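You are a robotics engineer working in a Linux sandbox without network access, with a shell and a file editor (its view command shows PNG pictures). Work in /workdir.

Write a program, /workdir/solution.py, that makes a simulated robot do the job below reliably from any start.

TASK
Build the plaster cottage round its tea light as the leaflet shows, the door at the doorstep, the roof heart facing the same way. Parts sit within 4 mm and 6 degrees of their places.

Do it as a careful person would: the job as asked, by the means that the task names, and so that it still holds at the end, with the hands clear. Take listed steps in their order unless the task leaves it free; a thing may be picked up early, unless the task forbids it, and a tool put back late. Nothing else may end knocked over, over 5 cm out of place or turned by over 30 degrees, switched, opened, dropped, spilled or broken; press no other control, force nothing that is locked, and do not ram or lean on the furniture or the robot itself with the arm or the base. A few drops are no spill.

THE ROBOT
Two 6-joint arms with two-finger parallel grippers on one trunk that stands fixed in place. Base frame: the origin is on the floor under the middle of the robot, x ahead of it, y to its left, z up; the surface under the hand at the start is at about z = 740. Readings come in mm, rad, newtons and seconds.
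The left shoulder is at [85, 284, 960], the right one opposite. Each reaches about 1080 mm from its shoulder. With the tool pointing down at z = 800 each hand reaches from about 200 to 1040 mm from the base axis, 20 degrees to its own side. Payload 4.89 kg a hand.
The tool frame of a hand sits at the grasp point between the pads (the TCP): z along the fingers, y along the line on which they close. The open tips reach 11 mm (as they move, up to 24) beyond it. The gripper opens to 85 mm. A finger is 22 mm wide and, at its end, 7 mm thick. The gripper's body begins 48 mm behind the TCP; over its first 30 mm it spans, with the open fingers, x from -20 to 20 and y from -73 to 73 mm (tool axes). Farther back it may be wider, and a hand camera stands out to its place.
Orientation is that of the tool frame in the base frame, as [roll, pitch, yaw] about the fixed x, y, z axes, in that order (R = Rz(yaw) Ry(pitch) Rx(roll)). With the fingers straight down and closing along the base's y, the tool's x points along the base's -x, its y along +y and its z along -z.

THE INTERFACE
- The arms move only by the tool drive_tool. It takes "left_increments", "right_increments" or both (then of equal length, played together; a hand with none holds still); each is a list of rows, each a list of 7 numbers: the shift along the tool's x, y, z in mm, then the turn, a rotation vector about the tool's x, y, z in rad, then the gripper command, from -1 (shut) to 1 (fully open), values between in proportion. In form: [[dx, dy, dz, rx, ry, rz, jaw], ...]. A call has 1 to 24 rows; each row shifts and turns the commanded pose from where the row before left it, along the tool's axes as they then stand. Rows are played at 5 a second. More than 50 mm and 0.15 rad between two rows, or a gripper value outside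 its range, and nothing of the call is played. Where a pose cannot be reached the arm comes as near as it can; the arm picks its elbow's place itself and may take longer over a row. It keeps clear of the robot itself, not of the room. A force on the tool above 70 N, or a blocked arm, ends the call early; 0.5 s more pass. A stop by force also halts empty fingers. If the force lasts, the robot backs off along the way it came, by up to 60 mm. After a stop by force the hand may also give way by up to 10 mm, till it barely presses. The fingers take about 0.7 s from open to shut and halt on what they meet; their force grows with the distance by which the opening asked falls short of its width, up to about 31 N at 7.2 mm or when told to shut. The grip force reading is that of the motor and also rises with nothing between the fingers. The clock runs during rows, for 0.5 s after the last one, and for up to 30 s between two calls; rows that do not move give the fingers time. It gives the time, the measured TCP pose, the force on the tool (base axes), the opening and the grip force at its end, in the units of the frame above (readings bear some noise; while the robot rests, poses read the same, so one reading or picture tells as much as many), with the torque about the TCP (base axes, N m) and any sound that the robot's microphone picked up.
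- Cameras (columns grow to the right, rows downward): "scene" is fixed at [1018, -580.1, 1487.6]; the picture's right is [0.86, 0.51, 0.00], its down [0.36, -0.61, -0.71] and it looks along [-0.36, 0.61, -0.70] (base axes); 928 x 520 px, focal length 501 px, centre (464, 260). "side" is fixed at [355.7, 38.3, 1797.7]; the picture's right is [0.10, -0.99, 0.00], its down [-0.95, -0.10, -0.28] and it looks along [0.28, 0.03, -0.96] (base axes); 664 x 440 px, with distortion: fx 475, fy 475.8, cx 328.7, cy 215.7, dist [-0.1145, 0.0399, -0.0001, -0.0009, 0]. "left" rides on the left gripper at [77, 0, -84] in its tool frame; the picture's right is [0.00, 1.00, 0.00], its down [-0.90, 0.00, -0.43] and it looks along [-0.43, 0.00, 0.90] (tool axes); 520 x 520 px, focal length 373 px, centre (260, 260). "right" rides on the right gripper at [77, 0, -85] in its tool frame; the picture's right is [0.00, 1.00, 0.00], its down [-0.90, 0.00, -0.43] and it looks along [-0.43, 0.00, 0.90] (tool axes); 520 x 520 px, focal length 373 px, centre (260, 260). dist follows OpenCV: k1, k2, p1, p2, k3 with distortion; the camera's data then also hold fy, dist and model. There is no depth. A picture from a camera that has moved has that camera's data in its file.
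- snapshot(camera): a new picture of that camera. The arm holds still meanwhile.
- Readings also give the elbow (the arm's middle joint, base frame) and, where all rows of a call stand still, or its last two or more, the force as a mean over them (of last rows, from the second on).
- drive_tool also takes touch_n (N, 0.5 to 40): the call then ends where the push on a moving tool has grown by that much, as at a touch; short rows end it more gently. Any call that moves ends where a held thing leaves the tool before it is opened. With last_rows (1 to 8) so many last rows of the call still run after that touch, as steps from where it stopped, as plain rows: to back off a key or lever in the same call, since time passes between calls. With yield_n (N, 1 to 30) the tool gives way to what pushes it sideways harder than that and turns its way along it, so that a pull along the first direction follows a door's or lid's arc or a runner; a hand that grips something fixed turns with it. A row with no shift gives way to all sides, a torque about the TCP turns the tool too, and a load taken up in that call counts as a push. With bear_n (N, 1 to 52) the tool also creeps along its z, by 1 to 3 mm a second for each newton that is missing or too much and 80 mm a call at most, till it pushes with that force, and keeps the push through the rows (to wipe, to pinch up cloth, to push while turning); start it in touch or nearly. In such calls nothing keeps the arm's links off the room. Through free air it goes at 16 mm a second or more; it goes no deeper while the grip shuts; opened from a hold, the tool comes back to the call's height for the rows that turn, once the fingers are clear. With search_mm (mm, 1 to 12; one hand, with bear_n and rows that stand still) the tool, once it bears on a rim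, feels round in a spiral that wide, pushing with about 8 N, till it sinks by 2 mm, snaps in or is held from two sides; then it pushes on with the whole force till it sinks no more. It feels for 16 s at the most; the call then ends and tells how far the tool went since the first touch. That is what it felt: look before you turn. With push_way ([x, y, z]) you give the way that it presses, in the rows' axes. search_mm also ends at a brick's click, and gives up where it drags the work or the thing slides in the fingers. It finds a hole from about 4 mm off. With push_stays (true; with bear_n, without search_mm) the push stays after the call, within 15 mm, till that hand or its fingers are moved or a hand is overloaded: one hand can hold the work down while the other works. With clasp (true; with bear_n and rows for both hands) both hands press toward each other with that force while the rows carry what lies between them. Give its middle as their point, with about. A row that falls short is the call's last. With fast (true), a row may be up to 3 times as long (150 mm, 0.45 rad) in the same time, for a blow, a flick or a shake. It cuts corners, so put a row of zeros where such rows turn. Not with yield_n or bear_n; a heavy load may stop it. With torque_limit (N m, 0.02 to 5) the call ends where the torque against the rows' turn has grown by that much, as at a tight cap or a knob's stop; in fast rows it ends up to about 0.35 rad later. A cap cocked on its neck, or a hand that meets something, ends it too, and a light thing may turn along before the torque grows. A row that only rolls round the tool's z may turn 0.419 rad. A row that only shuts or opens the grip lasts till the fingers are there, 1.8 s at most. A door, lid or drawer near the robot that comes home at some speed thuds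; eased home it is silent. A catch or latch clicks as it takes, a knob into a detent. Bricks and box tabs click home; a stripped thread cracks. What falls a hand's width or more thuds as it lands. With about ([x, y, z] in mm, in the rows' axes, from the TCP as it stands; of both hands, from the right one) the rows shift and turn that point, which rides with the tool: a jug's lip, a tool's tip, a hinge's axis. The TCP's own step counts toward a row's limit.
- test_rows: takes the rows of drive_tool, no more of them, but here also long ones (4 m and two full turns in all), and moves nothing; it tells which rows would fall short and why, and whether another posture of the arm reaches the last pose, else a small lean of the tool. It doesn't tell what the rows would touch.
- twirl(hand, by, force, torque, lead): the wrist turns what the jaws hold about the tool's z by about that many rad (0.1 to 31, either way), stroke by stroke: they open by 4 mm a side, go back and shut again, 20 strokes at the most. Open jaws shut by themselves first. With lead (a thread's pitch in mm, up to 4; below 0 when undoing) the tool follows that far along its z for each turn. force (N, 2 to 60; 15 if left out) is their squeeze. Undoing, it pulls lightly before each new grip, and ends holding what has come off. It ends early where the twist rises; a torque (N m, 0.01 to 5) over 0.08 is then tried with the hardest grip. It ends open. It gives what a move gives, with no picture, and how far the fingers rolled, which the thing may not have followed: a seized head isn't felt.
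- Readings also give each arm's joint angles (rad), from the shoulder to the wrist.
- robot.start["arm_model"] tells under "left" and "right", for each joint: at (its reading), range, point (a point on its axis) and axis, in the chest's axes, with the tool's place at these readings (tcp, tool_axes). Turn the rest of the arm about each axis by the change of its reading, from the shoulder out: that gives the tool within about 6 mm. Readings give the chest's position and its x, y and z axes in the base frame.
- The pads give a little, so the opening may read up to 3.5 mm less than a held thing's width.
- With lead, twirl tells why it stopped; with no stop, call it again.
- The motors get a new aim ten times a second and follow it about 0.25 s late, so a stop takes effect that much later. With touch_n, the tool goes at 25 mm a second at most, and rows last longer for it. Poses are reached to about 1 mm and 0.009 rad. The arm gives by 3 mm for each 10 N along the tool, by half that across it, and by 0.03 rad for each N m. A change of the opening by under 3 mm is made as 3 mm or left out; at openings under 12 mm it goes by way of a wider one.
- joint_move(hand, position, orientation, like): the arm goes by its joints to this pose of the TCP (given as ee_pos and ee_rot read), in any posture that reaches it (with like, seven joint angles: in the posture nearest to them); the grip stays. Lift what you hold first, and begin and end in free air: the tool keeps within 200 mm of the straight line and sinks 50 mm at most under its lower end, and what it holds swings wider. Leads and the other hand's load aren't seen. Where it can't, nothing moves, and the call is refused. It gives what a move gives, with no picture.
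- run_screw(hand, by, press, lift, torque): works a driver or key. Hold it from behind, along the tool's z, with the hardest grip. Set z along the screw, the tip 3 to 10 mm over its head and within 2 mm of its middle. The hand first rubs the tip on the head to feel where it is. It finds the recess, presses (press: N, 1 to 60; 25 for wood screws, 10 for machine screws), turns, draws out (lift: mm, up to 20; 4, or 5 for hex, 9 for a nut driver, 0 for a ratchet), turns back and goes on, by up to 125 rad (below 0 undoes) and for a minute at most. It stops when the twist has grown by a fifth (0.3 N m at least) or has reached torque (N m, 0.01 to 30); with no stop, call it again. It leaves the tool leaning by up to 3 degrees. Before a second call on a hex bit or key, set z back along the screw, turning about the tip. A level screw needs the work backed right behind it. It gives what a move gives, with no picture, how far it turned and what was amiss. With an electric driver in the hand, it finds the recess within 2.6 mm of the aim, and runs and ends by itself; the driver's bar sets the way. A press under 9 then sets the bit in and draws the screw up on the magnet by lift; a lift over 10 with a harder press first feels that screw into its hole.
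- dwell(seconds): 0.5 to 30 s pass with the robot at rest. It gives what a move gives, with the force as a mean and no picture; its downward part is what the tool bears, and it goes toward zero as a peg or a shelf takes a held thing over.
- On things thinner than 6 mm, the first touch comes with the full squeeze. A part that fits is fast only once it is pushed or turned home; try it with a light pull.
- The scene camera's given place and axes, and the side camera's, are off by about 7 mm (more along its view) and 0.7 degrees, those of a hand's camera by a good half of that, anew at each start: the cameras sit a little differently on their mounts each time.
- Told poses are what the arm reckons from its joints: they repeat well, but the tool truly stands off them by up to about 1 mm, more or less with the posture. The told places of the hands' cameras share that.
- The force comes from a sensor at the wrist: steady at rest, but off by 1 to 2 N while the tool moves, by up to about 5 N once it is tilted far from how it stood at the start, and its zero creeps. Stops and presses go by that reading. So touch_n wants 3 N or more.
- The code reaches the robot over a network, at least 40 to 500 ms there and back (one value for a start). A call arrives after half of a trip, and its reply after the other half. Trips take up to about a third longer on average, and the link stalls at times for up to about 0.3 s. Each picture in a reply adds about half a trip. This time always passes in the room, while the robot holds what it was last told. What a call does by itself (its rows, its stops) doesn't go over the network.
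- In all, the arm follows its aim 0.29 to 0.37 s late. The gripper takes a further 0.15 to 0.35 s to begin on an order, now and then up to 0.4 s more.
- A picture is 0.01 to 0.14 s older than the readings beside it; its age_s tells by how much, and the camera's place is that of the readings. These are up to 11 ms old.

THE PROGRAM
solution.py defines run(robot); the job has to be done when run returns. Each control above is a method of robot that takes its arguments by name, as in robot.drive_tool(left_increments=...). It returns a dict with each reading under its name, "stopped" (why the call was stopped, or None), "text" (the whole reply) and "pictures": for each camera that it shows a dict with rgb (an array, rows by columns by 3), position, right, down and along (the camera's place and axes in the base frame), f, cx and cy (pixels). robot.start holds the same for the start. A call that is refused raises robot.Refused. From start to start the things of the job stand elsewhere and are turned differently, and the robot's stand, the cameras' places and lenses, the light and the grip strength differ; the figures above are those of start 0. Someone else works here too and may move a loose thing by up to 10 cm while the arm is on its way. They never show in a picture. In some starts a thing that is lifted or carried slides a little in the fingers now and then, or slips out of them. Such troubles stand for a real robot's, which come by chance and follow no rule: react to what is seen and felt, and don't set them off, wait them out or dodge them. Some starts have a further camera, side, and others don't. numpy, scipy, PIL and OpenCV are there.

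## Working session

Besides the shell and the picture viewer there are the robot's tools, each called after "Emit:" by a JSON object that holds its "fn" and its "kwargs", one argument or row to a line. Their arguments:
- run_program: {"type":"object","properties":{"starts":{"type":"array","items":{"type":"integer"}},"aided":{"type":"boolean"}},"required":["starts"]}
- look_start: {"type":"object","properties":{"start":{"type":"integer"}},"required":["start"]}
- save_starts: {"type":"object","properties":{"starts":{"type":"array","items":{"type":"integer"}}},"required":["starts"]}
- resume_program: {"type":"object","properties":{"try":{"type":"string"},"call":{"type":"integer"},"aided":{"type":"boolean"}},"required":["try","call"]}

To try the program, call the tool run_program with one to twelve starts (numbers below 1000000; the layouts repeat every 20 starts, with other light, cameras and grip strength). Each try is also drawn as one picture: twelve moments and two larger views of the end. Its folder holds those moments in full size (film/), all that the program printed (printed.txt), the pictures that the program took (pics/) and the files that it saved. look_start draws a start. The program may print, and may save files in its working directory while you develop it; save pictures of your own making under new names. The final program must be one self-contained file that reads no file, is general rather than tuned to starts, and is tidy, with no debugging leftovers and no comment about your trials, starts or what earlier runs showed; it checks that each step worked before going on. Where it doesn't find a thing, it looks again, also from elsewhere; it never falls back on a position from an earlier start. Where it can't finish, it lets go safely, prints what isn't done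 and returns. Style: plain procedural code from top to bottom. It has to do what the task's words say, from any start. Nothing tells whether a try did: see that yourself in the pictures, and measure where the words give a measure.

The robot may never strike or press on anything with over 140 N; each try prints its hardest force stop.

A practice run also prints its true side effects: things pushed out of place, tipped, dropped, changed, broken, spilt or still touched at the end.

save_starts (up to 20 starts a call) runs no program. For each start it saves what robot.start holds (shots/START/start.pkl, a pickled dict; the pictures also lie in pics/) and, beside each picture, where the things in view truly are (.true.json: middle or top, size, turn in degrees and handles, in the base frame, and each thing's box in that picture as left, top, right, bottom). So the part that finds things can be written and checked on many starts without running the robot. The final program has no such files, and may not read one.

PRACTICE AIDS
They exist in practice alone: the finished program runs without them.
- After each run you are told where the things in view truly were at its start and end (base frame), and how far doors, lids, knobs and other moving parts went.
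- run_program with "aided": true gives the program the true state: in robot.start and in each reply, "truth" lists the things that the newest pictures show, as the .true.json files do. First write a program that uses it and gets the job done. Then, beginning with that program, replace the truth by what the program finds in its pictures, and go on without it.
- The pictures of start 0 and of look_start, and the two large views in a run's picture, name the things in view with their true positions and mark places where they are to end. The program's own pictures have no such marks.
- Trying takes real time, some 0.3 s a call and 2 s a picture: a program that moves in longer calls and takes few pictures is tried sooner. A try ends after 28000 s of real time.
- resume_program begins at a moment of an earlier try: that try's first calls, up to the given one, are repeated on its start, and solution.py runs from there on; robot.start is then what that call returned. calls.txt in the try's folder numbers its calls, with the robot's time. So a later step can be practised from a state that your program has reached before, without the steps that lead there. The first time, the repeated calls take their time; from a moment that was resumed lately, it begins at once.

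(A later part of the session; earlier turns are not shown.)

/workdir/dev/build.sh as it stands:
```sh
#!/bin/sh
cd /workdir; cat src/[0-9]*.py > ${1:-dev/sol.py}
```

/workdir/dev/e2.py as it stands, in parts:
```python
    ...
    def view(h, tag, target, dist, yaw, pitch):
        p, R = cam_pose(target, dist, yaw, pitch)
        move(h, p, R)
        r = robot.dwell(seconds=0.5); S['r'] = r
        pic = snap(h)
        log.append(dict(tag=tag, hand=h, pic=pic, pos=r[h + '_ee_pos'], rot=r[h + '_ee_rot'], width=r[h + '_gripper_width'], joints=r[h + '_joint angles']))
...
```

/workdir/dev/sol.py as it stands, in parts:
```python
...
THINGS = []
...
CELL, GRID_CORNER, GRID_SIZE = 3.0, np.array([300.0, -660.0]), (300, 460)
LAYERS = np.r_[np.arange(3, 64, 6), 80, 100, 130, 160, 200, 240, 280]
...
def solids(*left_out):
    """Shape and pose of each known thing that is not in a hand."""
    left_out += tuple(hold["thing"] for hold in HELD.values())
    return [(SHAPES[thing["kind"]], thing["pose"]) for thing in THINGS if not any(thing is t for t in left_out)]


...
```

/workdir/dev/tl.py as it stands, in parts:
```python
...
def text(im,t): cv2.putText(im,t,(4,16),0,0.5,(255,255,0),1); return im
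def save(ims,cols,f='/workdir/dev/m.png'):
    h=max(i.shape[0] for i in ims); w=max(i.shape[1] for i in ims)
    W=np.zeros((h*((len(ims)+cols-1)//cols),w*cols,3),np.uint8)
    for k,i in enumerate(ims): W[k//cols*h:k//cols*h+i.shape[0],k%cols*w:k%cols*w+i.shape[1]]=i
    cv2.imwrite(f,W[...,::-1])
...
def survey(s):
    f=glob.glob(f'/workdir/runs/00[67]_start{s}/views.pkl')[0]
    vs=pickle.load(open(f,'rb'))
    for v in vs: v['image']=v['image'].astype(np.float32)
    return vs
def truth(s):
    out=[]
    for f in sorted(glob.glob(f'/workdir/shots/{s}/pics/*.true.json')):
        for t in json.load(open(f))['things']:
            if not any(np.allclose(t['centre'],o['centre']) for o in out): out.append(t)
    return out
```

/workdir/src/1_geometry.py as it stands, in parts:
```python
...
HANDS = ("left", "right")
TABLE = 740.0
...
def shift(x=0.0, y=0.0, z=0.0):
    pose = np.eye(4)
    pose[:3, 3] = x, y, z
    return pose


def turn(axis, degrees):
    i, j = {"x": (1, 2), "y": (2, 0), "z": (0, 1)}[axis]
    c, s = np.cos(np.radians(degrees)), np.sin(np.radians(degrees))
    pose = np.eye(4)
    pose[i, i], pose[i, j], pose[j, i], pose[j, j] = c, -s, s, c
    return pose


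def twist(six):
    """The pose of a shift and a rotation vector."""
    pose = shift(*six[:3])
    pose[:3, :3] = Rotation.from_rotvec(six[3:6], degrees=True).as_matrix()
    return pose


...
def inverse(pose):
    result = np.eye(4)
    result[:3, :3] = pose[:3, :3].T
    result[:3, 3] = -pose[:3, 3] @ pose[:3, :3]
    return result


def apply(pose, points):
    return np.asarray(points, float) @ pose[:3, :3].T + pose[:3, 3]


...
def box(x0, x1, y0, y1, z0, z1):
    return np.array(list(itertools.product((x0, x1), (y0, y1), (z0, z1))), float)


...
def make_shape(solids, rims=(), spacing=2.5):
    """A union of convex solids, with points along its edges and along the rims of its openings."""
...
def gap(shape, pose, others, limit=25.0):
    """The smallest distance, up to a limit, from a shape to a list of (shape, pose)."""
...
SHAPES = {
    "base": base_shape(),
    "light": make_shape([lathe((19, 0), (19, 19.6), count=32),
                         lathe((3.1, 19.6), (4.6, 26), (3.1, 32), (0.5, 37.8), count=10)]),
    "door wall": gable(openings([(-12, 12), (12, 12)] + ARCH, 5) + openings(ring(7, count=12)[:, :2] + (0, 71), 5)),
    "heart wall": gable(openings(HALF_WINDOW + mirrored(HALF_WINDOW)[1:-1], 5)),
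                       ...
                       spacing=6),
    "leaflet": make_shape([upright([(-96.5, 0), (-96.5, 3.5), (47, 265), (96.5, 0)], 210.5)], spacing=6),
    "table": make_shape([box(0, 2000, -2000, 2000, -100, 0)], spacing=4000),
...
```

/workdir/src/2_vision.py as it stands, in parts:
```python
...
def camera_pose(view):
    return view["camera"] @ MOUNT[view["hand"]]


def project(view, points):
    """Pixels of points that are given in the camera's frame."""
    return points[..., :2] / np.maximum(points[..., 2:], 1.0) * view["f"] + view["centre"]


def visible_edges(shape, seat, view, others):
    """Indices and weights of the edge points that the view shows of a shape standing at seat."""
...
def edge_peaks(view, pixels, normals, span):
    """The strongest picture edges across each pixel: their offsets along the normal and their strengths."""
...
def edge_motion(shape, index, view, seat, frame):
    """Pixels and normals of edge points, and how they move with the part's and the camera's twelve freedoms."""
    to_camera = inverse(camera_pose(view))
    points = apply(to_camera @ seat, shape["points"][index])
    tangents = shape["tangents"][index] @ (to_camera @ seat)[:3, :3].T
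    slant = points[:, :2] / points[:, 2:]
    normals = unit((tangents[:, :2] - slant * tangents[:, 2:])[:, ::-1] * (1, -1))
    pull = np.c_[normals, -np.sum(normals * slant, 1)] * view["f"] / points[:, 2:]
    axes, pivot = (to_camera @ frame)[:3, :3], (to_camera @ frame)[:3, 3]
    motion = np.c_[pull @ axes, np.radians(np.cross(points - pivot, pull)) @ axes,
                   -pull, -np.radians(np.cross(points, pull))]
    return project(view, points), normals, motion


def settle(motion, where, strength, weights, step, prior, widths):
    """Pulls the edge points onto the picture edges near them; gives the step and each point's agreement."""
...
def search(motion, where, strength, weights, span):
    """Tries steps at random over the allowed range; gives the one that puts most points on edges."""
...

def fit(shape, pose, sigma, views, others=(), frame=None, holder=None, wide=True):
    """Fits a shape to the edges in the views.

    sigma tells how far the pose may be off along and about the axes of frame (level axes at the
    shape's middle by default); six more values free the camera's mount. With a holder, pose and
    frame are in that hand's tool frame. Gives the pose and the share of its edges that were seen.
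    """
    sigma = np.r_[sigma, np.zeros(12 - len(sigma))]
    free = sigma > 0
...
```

View /workdir/dev/m.png

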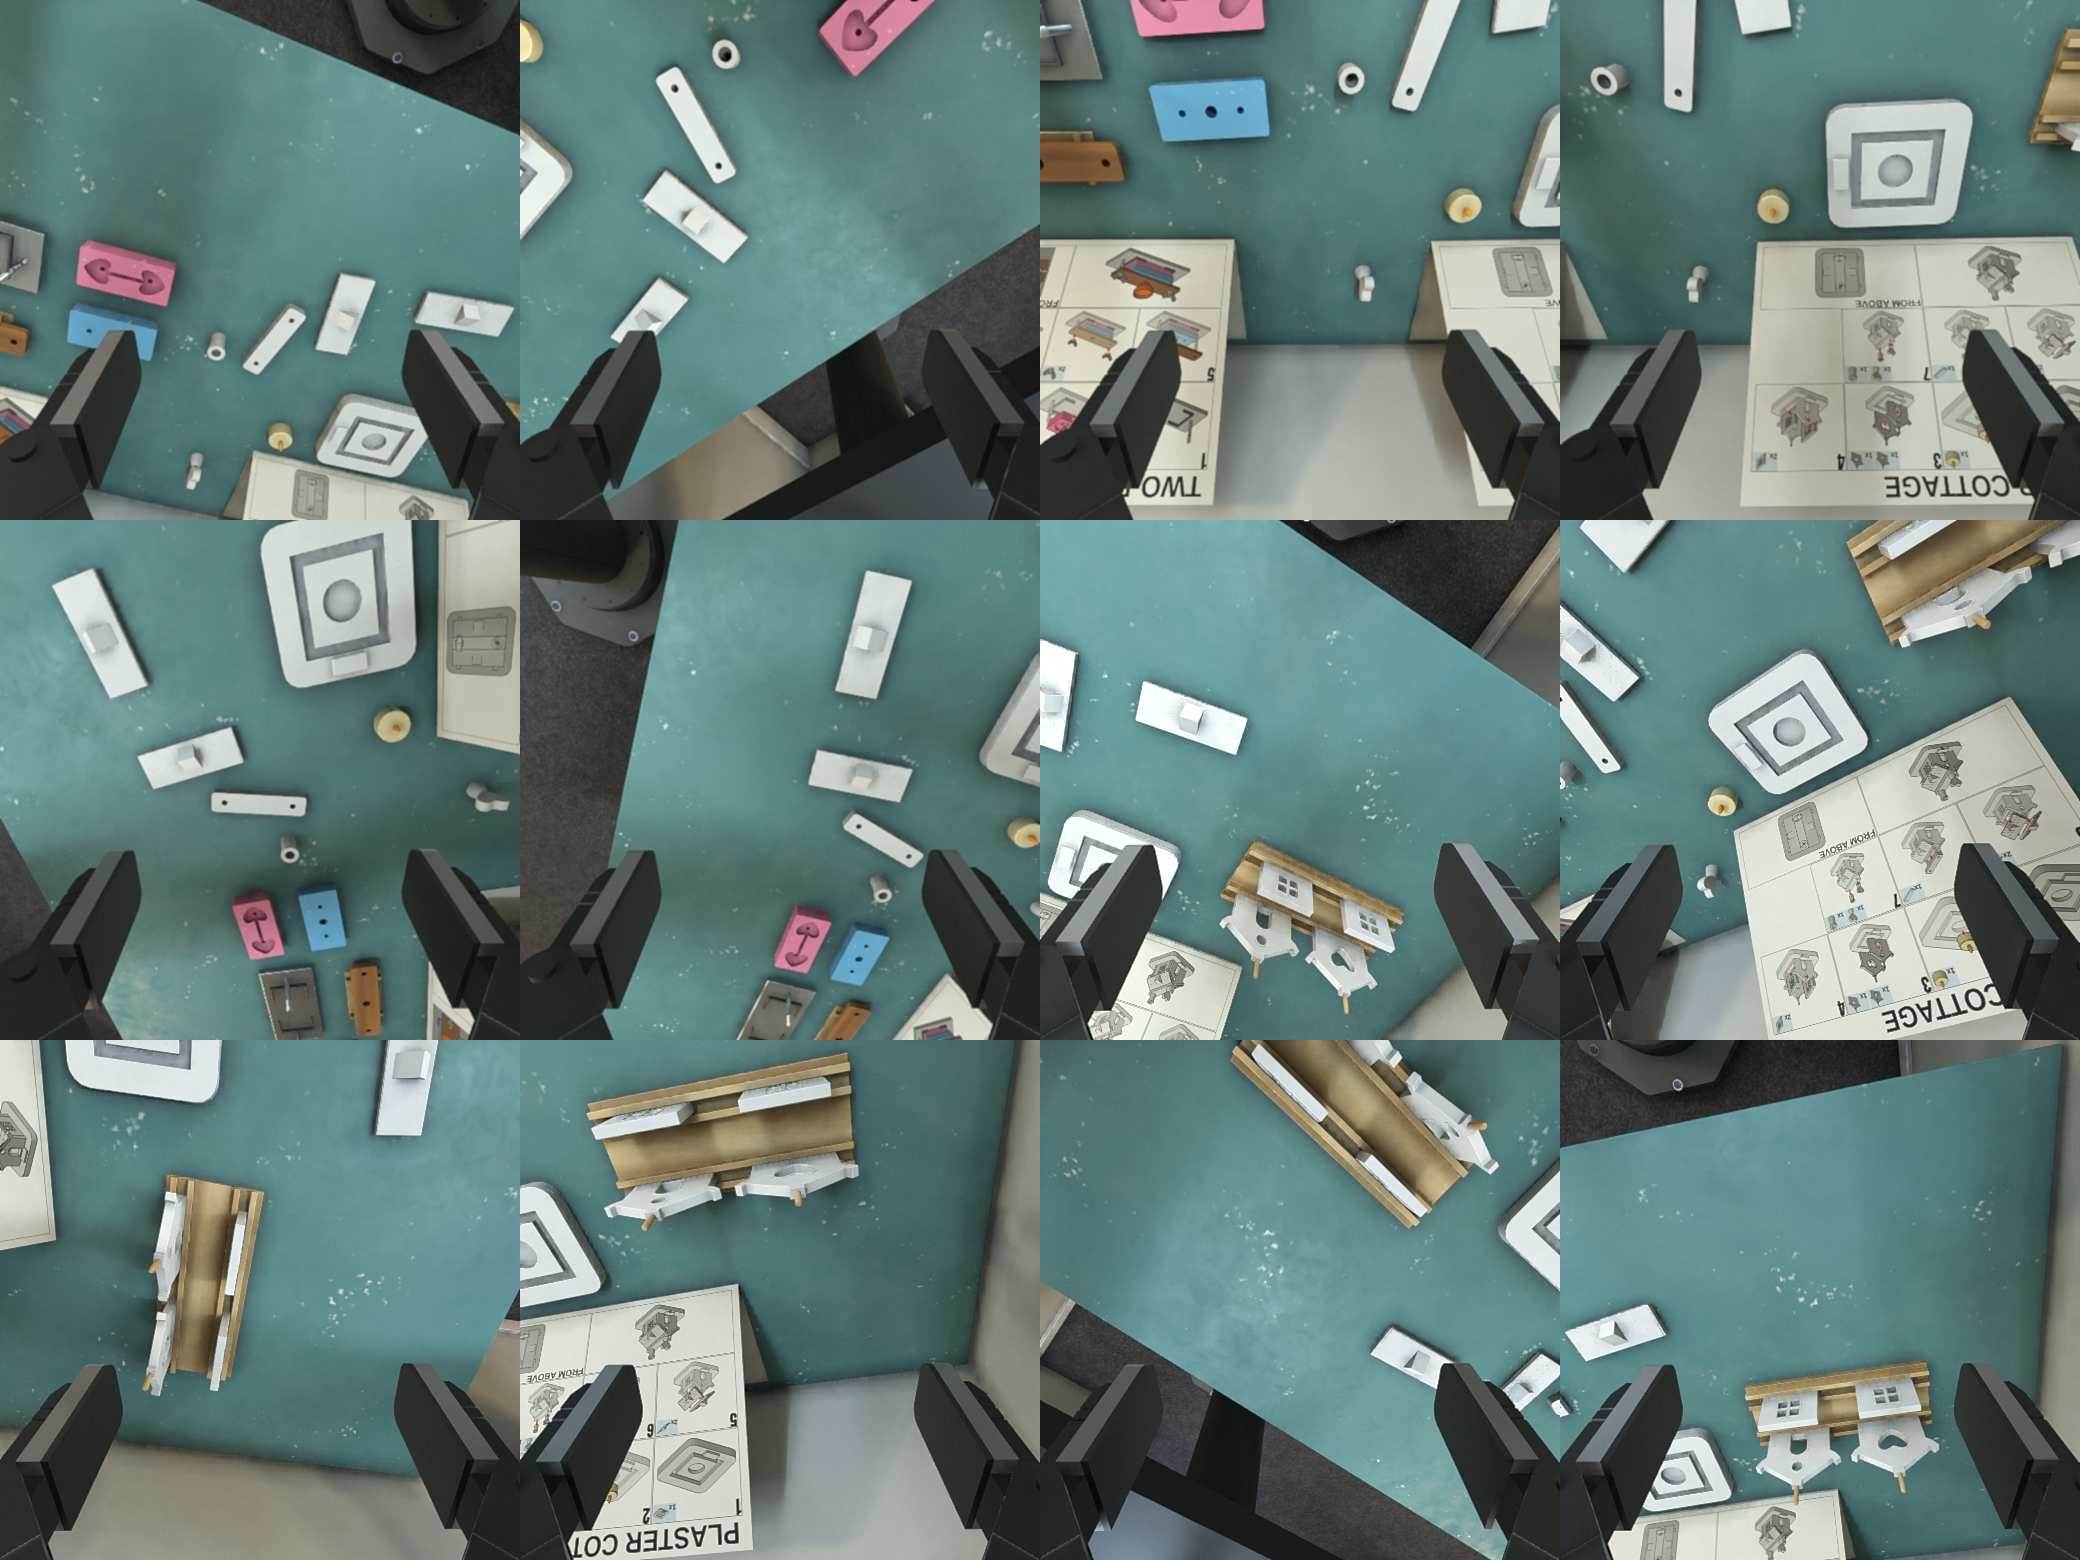

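```bash
cd /workdir && cat > dev/f1.py <<'EOF'
from tl import *
def chroma(view):
    im=np.log(cv2.GaussianBlur(view['image'],(0,0),0.8)+6)
    return im[...,1:]-im[...,:1], im.mean(2)
ims=[]
for s in range(20):
    vs=survey(s)
    row=[]
    for h in HANDS:
        c=np.vstack([chroma(v)[0][:330:4,::4].reshape(-1,2) for v in vs if v['hand']==h])
        m=np.median(c,0); 
        lum=np.median(np.concatenate([chroma(v)[1][:330:4,::4].ravel() for v in vs if v['hand']==h]))
        row.append((m.round(2),round(float(np.exp(lum)))))
        v=[v for v in vs if v['hand']==h][3 if h=='right' else 1]
        c,l=chroma(v); p=c@m/(m@m); o=np.abs(c@np.array([m[1],-m[0]]))/(m@m)
        im=v['image'].copy().astype(np.uint8)
        mask=(p>0.55)&(o<0.25)&(l>lum-1.0)
        im[mask]=im[mask]//2+np.array([120,0,120],np.uint8)
        if s%2==0 and h=='right' or s%2 and h=='left': ims.append(text(cv2.resize(im,(400,400),interpolation=cv2.INTER_AREA),str(s)))
    print(s,row)
save(ims,5)
EOF
sh dev/build.sh && python3 dev/f1.py
```

```text
0 [(array([0.36, 0.35], dtype=float32), 128), (array([0.34, 0.31], dtype=float32), 120)]
1 [(array([0.33, 0.33], dtype=float32), 120), (array([0.33, 0.34], dtype=float32), 112)]
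2 [(array([0.35, 0.35], dtype=float32), 116), (array([0.31, 0.3 ], dtype=float32), 128)]
3 [(array([0.32, 0.39], dtype=float32), 123), (array([0.29, 0.28], dtype=float32), 119)]
4 [(array([0.33, 0.32], dtype=float32), 109), (array([0.32, 0.28], dtype=float32), 128)]
5 [(array([0.36, 0.36], dtype=float32), 128), (array([0.31, 0.29], dtype=float32), 124)]
6 [(array([0.37, 0.38], dtype=float32), 118), (array([0.35, 0.35], dtype=float32), 129)]
7 [(array([0.37, 0.38], dtype=float32), 124), (array([0.36, 0.35], dtype=float32), 123)]
8 [(array([0.32, 0.32], dtype=float32), 124), (array([0.33, 0.32], dtype=float32), 119)]
9 [(array([0.38, 0.41], dtype=float32), 104), (array([0.36, 0.38], dtype=float32), 125)]
10 [(array([0.36, 0.39], dtype=float32), 114), (array([0.34, 0.34], dtype=float32), 127)]
11 [(array([0.37, 0.39], dtype=float32), 110), (array([0.35, 0.34], dtype=float32), 95)]
12 [(array([0.36, 0.37], dtype=float32), 133), (array([0.36, 0.36], dtype=float32), 120)]
13 [(array([0.39, 0.43], dtype=float32), 111), (array([0.37, 0.39], dtype=float32), 124)]
14 [(array([0.3, 0.3], dtype=float32), 127), (array([0.4 , 0.43], dtype=float32), 155)]
15 [(array([0.34, 0.34], dtype=float32), 127), (array([0.34, 0.33], dtype=float32), 115)]
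16 [(array([0.36, 0.36], dtype=float32), 128), (array([0.37, 0.4 ], dtype=float32), 131)]
17 [(array([0.39, 0.42], dtype=float32), 108), (array([0.42, 0.46], dtype=float32), 114)]
18 [(array([0.34, 0.34], dtype=float32), 108), (array([0.35, 0.36], dtype=float32), 122)]
19 [(array([0.36, 0.35], dtype=float32), 125), (array([0.43, 0.48], dtype=float32), 125)]
```

View /workdir/dev/m.png

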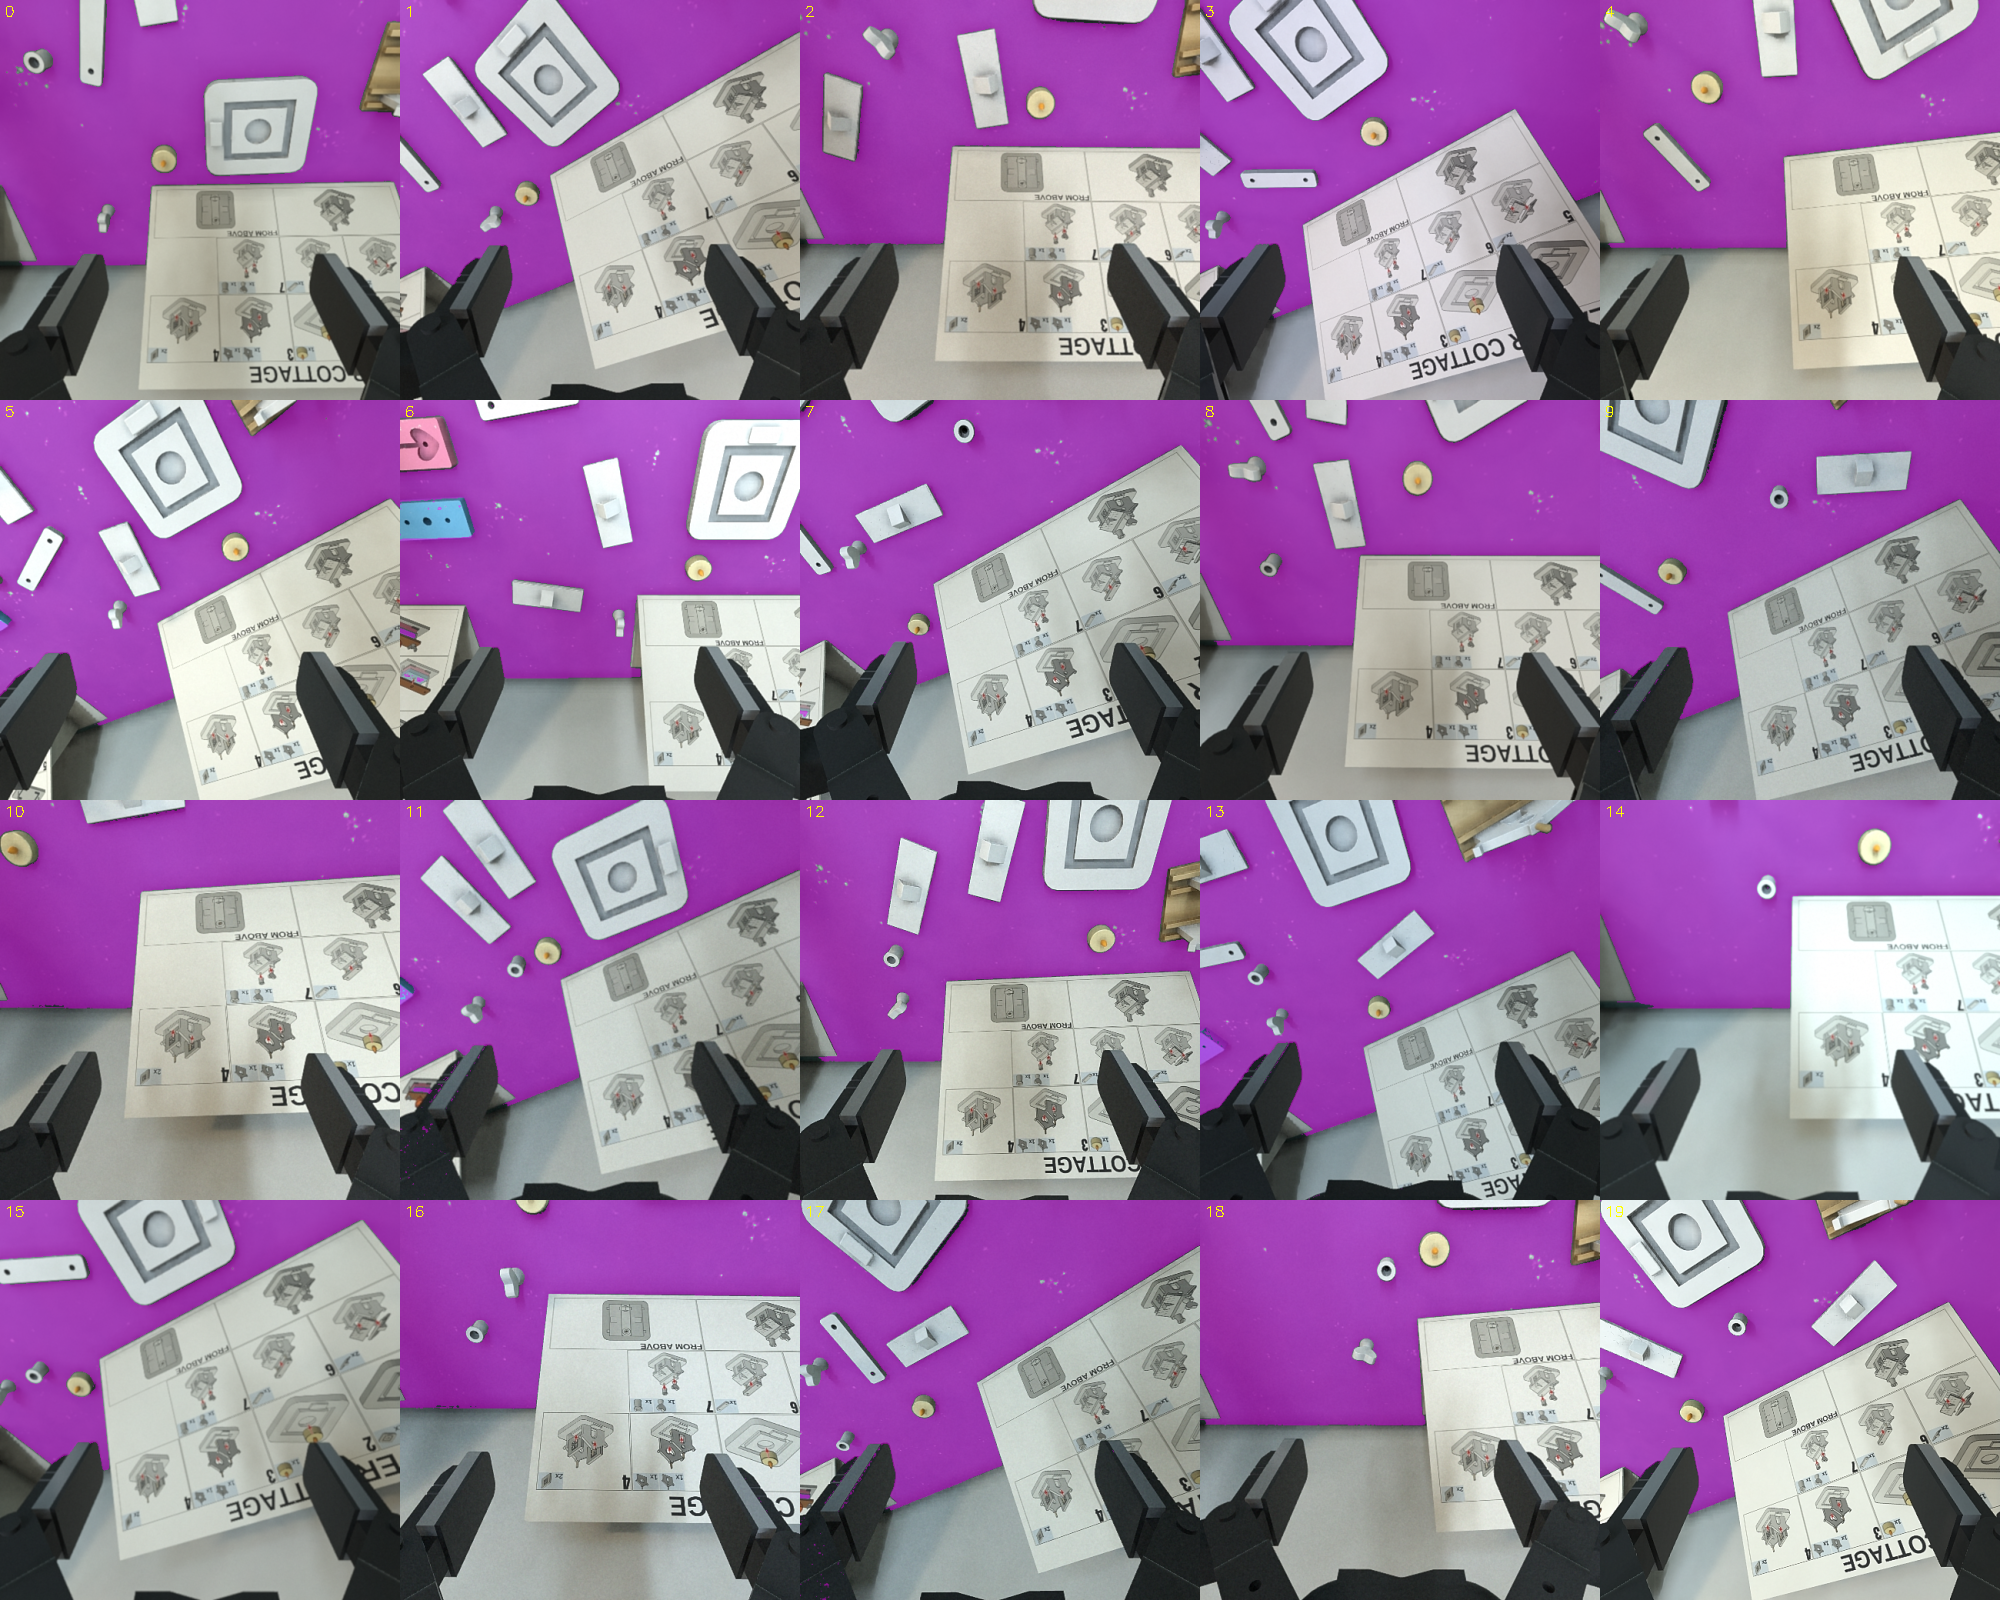

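```bash
cd /workdir && cat > src/4_find.py <<'EOF'
# ---------------------------------------------------------------- finding things

def bare_table(view):
    """One where the view shows the table's teal top, else zero."""
    logs = np.log(cv2.GaussianBlur(view["image"], (0, 0), 0.8) + 6)
    tint, brightness = logs[..., 1:] - logs[..., :1], logs.mean(2)
    teal = (tint.min(2) > 0.2) & (brightness > 3.9)
    if teal.sum() < 500:
        return np.zeros(teal.shape, np.float32)
    typical = np.median(tint[teal], axis=0)
    along, across = (tint @ way / (typical @ typical) for way in (typical, typical[::-1] * (1, -1)))
    bare = (along > 0.55) & (np.abs(across) < 0.17) & (brightness > np.median(brightness[teal]) - 1)
    bare = cv2.morphologyEx(bare.astype(np.float32), cv2.MORPH_OPEN, np.ones((5, 5)))
    return cv2.morphologyEx(bare, cv2.MORPH_CLOSE, np.ones((5, 5)))


def carve(views):
    """A grid over the table: one where something may be, falling to zero where views see the table through it."""
    sights = np.zeros((len(LAYERS), *GRID_SIZE), np.float32)
    for view in views:
        camera, bare = camera_pose(view), bare_table(view)
        lens = np.c_[np.eye(3)[:, :2] * view["f"], np.r_[view["centre"], 1]] @ inverse(camera)[:3]
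        for layer in np.nonzero(TABLE + LAYERS < camera[2, 3] - 30)[0]:
            cells = np.c_[(0, CELL, 0, 0), (CELL, 0, 0, 0), (*GRID_CORNER, TABLE + LAYERS[layer], 1)]
            sights[layer] += cv2.warpPerspective(bare, lens @ cells, GRID_SIZE[::-1],
                                                 flags=cv2.WARP_INVERSE_MAP | cv2.INTER_LINEAR)
    return np.exp(-sights ** 2)
EOF
cat > dev/f2.py <<'EOF'
from tl import *
ims=[]
for s in (0,6,11,13):
    vs=survey(s); t=time.time(); full=carve(vs); print(time.time()-t)
    a=(full[0]*255).astype(np.uint8)[::-1,::-1]; ims.append(text(cv2.resize(cv2.cvtColor(a,cv2.COLOR_GRAY2RGB),None,fx=1.6,fy=1.6),str(s)))
    h=np.cumprod(full>0.6,axis=0).sum(0)
    a=cv2.applyColorMap((h*255/len(LAYERS)).astype(np.uint8)[::-1,::-1],cv2.COLORMAP_TURBO)[...,::-1]; ims.append(cv2.resize(a,None,fx=1.6,fy=1.6))
save(ims,2)
EOF
sh dev/build.sh && python3 dev/f2.py
```

```text
0.44911932945251465
0.41382718086242676
0.3948054313659668
0.38726377487182617
```

View /workdir/dev/m.png

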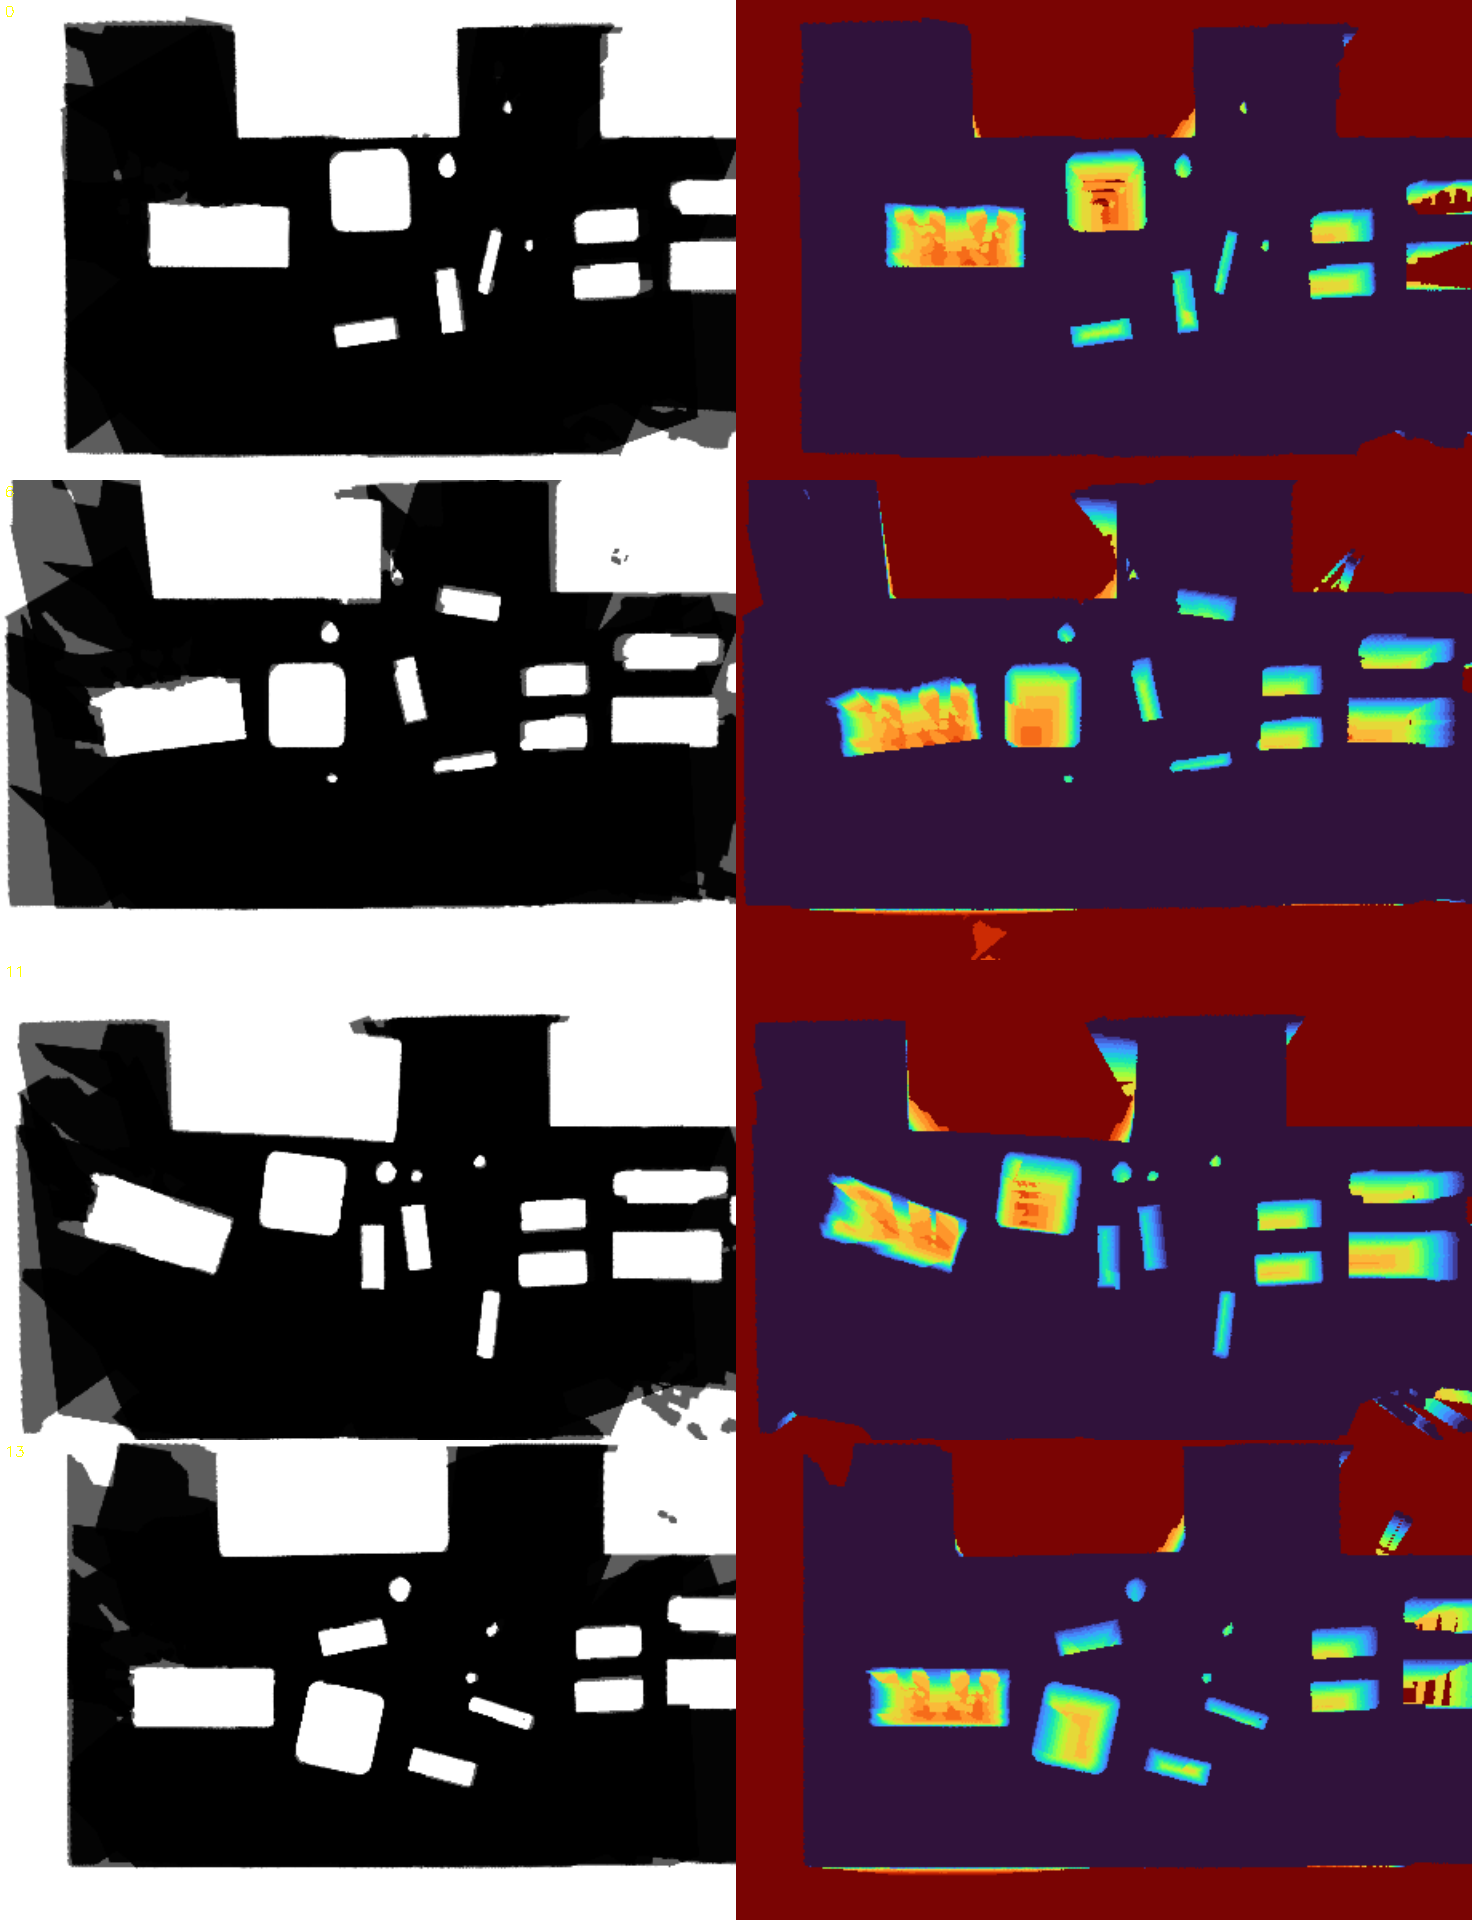

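```bash
cd /workdir && python3 - <<'EOF'
import re
s=open('src/1_geometry.py').read()
s=s.replace('''    "leaflet": make_shape''','''    "mould": make_shape([box(-59, 59, -28, 28, 0, 19)], spacing=4),
    "leaflet": make_shape''')
open('src/1_geometry.py','w').write(s)
s=open('src/2_vision.py').read()
s=s.replace("how they move with the part's and the camera's twelve freedoms","how they move with the part's six freedoms")
s=s.replace('''    motion = np.c_[pull @ axes, np.radians(np.cross(points - pivot, pull)) @ axes,
                   -pull, -np.radians(np.cross(points, pull))]
    return project(view, points), normals, motion
''','''    return project(view, points), normals, np.c_[pull @ axes, np.radians(np.cross(points - pivot, pull)) @ axes]
''')
a=s.index('def fit(')
s=s[:a]+'''def fit(shape, pose, sigma, views, others=(), frame=None, wide=True):
    """Fits a shape to the edges in the views; gives its pose and the share of its edges that were seen.

    sigma tells how far the pose may be off along and about the axes of frame (by default,
    level axes at the shape's middle).
    """
    sigma = np.array(sigma, float)
    free = sigma > 0
    frame = shift(*apply(pose, shape["middle"])) if frame is None else frame
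    local, change, support = inverse(frame) @ pose, np.zeros(6), 0.0
    for passage in range(3 if wide else 2):
        seen, moved = [], frame @ twist(change)
        for view in views:
            index, weights = visible_edges(shape, moved @ local, view, others)
            if len(index):
                seen.append((view, weights, *edge_motion(shape, index, view, moved @ local, moved)))
        if sum(len(s[1]) for s in seen) < 12:
            return pose, 0.0
        weights = np.concatenate([s[1] for s in seen])
        motion = np.vstack([s[4] for s in seen])[:, free] * sigma[free]
        searching = wide and passage == 0
        span = int(np.clip(2.5 * np.percentile(np.linalg.norm(motion, axis=1), 90), 4, 48)) if searching else 4
        where, strength = map(np.vstack, zip(*[edge_peaks(s[0], s[2], s[3], span) for s in seen]))
        step = search(motion, where, strength, weights, span) if searching else np.zeros(free.sum())
        step, agreement = settle(motion, where, strength, weights, step, change[free] / sigma[free],
                                 (1.5, 1.2, 1.0, 0.7, 0.7))
        change[free] += step * sigma[free]
        support = np.clip(agreement / 0.3 - 0.5, 0, 1) @ weights / weights.sum()
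    return frame @ twist(change) @ local, support


'''
open('src/2_vision.py','w').write(s)
open('src/4_find.py','a').write('''

TURNS = {"base": 360, "leaflet": 360, "slab": 360, "light": 1, "chimney": 1}


def footprint(kind, pose):
    """The outline on the table of a thing's lowest part."""
    corners = apply(pose, SHAPES[kind]["corners"])
    low = corners[corners[:, 2] < corners[:, 2].min() + 13.5, :2]
    return low[ConvexHull(low).vertices]


def stamp(outline, size):
    """A polygon, given in cells, as a grid of zeros and ones."""
    grid = np.zeros(size, np.uint8)
    return cv2.fillConvexPoly(grid, np.rint(outline[:, ::-1] * 16).astype(np.int32), 1, cv2.LINE_8, 4)


def covered(things, margin):
    """The cells that lie within a margin of these things' footprints."""
    cells = np.zeros(GRID_SIZE, np.uint8)
    for thing in things:
        cells |= stamp((footprint(thing["kind"], thing["pose"]) - GRID_CORNER) / CELL, GRID_SIZE)
    return cv2.distanceTransform(1 - cells, cv2.DIST_L2, 5) * CELL <= margin


def footprint_matches(kind, rest, floor, count):
    """Poses at which a thing's footprint matches the map of the table best."""
    reach = np.linalg.norm(footprint(kind, rest), axis=1).max()
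    half = int(reach / CELL) + 5
    yaws = np.arange(0, TURNS.get(kind, 180), np.clip(300 // reach, 3, 10))
    scores = []
    for yaw in yaws:
        inside = stamp(footprint(kind, turn("z", yaw) @ rest) / CELL + half, (2 * half + 1,) * 2)
        around = cv2.dilate(inside, cv2.getStructuringElement(cv2.MORPH_ELLIPSE, (7, 7))) - inside
        scores.append(cv2.filter2D(floor, -1, inside / inside.sum() - around / around.sum(),
                                   borderType=cv2.BORDER_REPLICATE))
    scores, poses = np.array(scores), []
    best = scores.max(0)
    for _ in range(count):
        i, j = np.unravel_index(best.argmax(), best.shape)
        if best[i, j] < 0.3:
            break
        here = scores[:, i, j] - best[i, j]
        while here.max() > -0.25:
            yaw = yaws[here.argmax()]
            poses.append(shift(*GRID_CORNER + CELL * np.array([i, j]), TABLE) @ turn("z", yaw) @ rest)
            here[np.abs((yaws - yaw + 180) % 360 - 180) < 20] = -1
        cv2.circle(best, (int(j), int(i)), half // 2 + 2, 0, -1)
    return poses


def adopt(guesses, wanted, views, sigma, least=0.55):
    """Fits the guesses, each a kind and a pose, and adds the best of the wanted kinds to the known things."""
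    others, wanted = solids(), list(wanted)
    fits = [(kind, *fit(SHAPES[kind], pose, sigma, views, others)) for kind, pose in guesses]
    taken = []
    for kind, pose, support in sorted(fits, key=lambda f: -f[2]):
        if kind in wanted and support > least and gap(SHAPES[kind], pose, taken) > -2:
            wanted.remove(kind)
            taken.append((SHAPES[kind], pose))
            THINGS.append({"kind": kind, "pose": pose, "support": support})
    return wanted


def find_on_table(wanted, floor, views, least=0.55):
    """Looks for the wanted kinds where the table is not yet accounted for; gives those that it missed."""
    floor = np.where(covered(THINGS, 3), 0, floor).astype(np.float32)
    guesses = [(kind, pose) for kind in sorted(set(wanted))
               for pose in footprint_matches(kind, np.eye(4), floor, wanted.count(kind) + 2)]
    return adopt(guesses, wanted, views, (3.5, 3.5, 0, 0, 0, 4), least)
''')
EOF
cat > dev/f3.py <<'EOF'
from tl import *
NAMES={'cottage base':'base','battery tea light':'light','cottage heart wall':'heart wall','cottage door wall':'door wall','cottage side wall':'side wall','cottage roof slab':'slab','cottage ridge beam':'beam','cottage chimney':'chimney','cottage roof heart':'heart','wall rack':'rack','pink mould half':'mould','blue mould half':'mould','cottage leaflet':'leaflet'}
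def compare(s):
    out=[]
    tr=truth(s)
    for th in THINGS:
        c=apply(th['pose'],SHAPES[th['kind']]['middle']); yaw=np.degrees(np.arctan2(th['pose'][1,0],th['pose'][0,0]))
        cand=[t for t in tr if NAMES.get(t['name'])==th['kind']]
        t=min(cand,key=lambda t:np.hypot(*(c-t['centre'])[:2])) if cand else None
        if t is None or np.hypot(*(c-t['centre'])[:2])>150: out.append(f"{th['kind']}?({c[0]:.0f},{c[1]:.0f}) {th['support']:.2f}"); continue
        p=TURNS.get(th['kind'],180); dy=(yaw-t['yaw']-(90 if th['kind']=='leaflet' else 0)+p/2)%p-p/2
        out.append(f"{th['kind']} {np.hypot(*(c-t['centre'])[:2]):.0f}/{dy:.0f} {th['support']:.2f}")
    return ', '.join(out)
if __name__=='__main__':
  for s in map(int,sys.argv[1:]):
    vs=survey(s); t=time.time(); THINGS.clear(); full=carve(vs)
    m=find_on_table(['leaflet']*2,full[0],vs,0.1)
    m+=find_on_table(['base','rack'],full[0],vs,0.1)
    print(s,round(time.time()-t,1),m,compare(s))
EOF
sh dev/build.sh && python3 dev/f3.py 0 1 2 3 4 5 6 7 8 9
```

```text
0 5.4 [] leaflet?(1037,69) 0.62, leaflet?(1038,-619) 0.53, rack 1/1 0.63, base 3/1 0.60
1 5.6 [] leaflet?(929,176) 0.69, leaflet?(988,-628) 0.63, base 2/1 0.55, rack 0/-0 0.52
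2 4.8 [] leaflet?(985,-624) 0.70, leaflet?(984,-624) 0.64, rack 6/0 0.61, base 7/-0 0.56
3 5.7 [] leaflet?(979,32) 0.56, leaflet?(975,-630) 0.55, rack 3/0 0.54, base 7/0 0.40
4 4.4 [] leaflet 10/0 0.69, leaflet?(984,-628) 0.64, rack 6/0 0.59, base 2/0 0.56
5 4.6 [] leaflet?(1027,141) 0.64, leaflet?(1032,-575) 0.59, rack 5/0 0.55, base 3/-0 0.48
6 4.8 [] leaflet?(1088,-524) 0.77, leaflet?(1088,-525) 0.68, rack 7/1 0.53, base 8/0 0.46
7 4.7 [] leaflet?(934,-571) 0.69, leaflet?(934,-571) 0.63, rack 9/-1 0.55, base 4/0 0.51
8 6.2 [] leaflet?(993,-612) 0.53, leaflet 12/0 0.49, rack 6/0 0.46, base 7/0 0.45
9 5.1 [] leaflet?(989,-621) 0.75, leaflet?(989,-621) 0.75, base 3/1 0.70, rack 1/0 0.65/workdir/dev/sol.py:612: RuntimeWarning: overflow encountered in multiply
  return cv2.distanceTransform(1 - cells, cv2.DIST_L2, 5) * CELL <= margin
```

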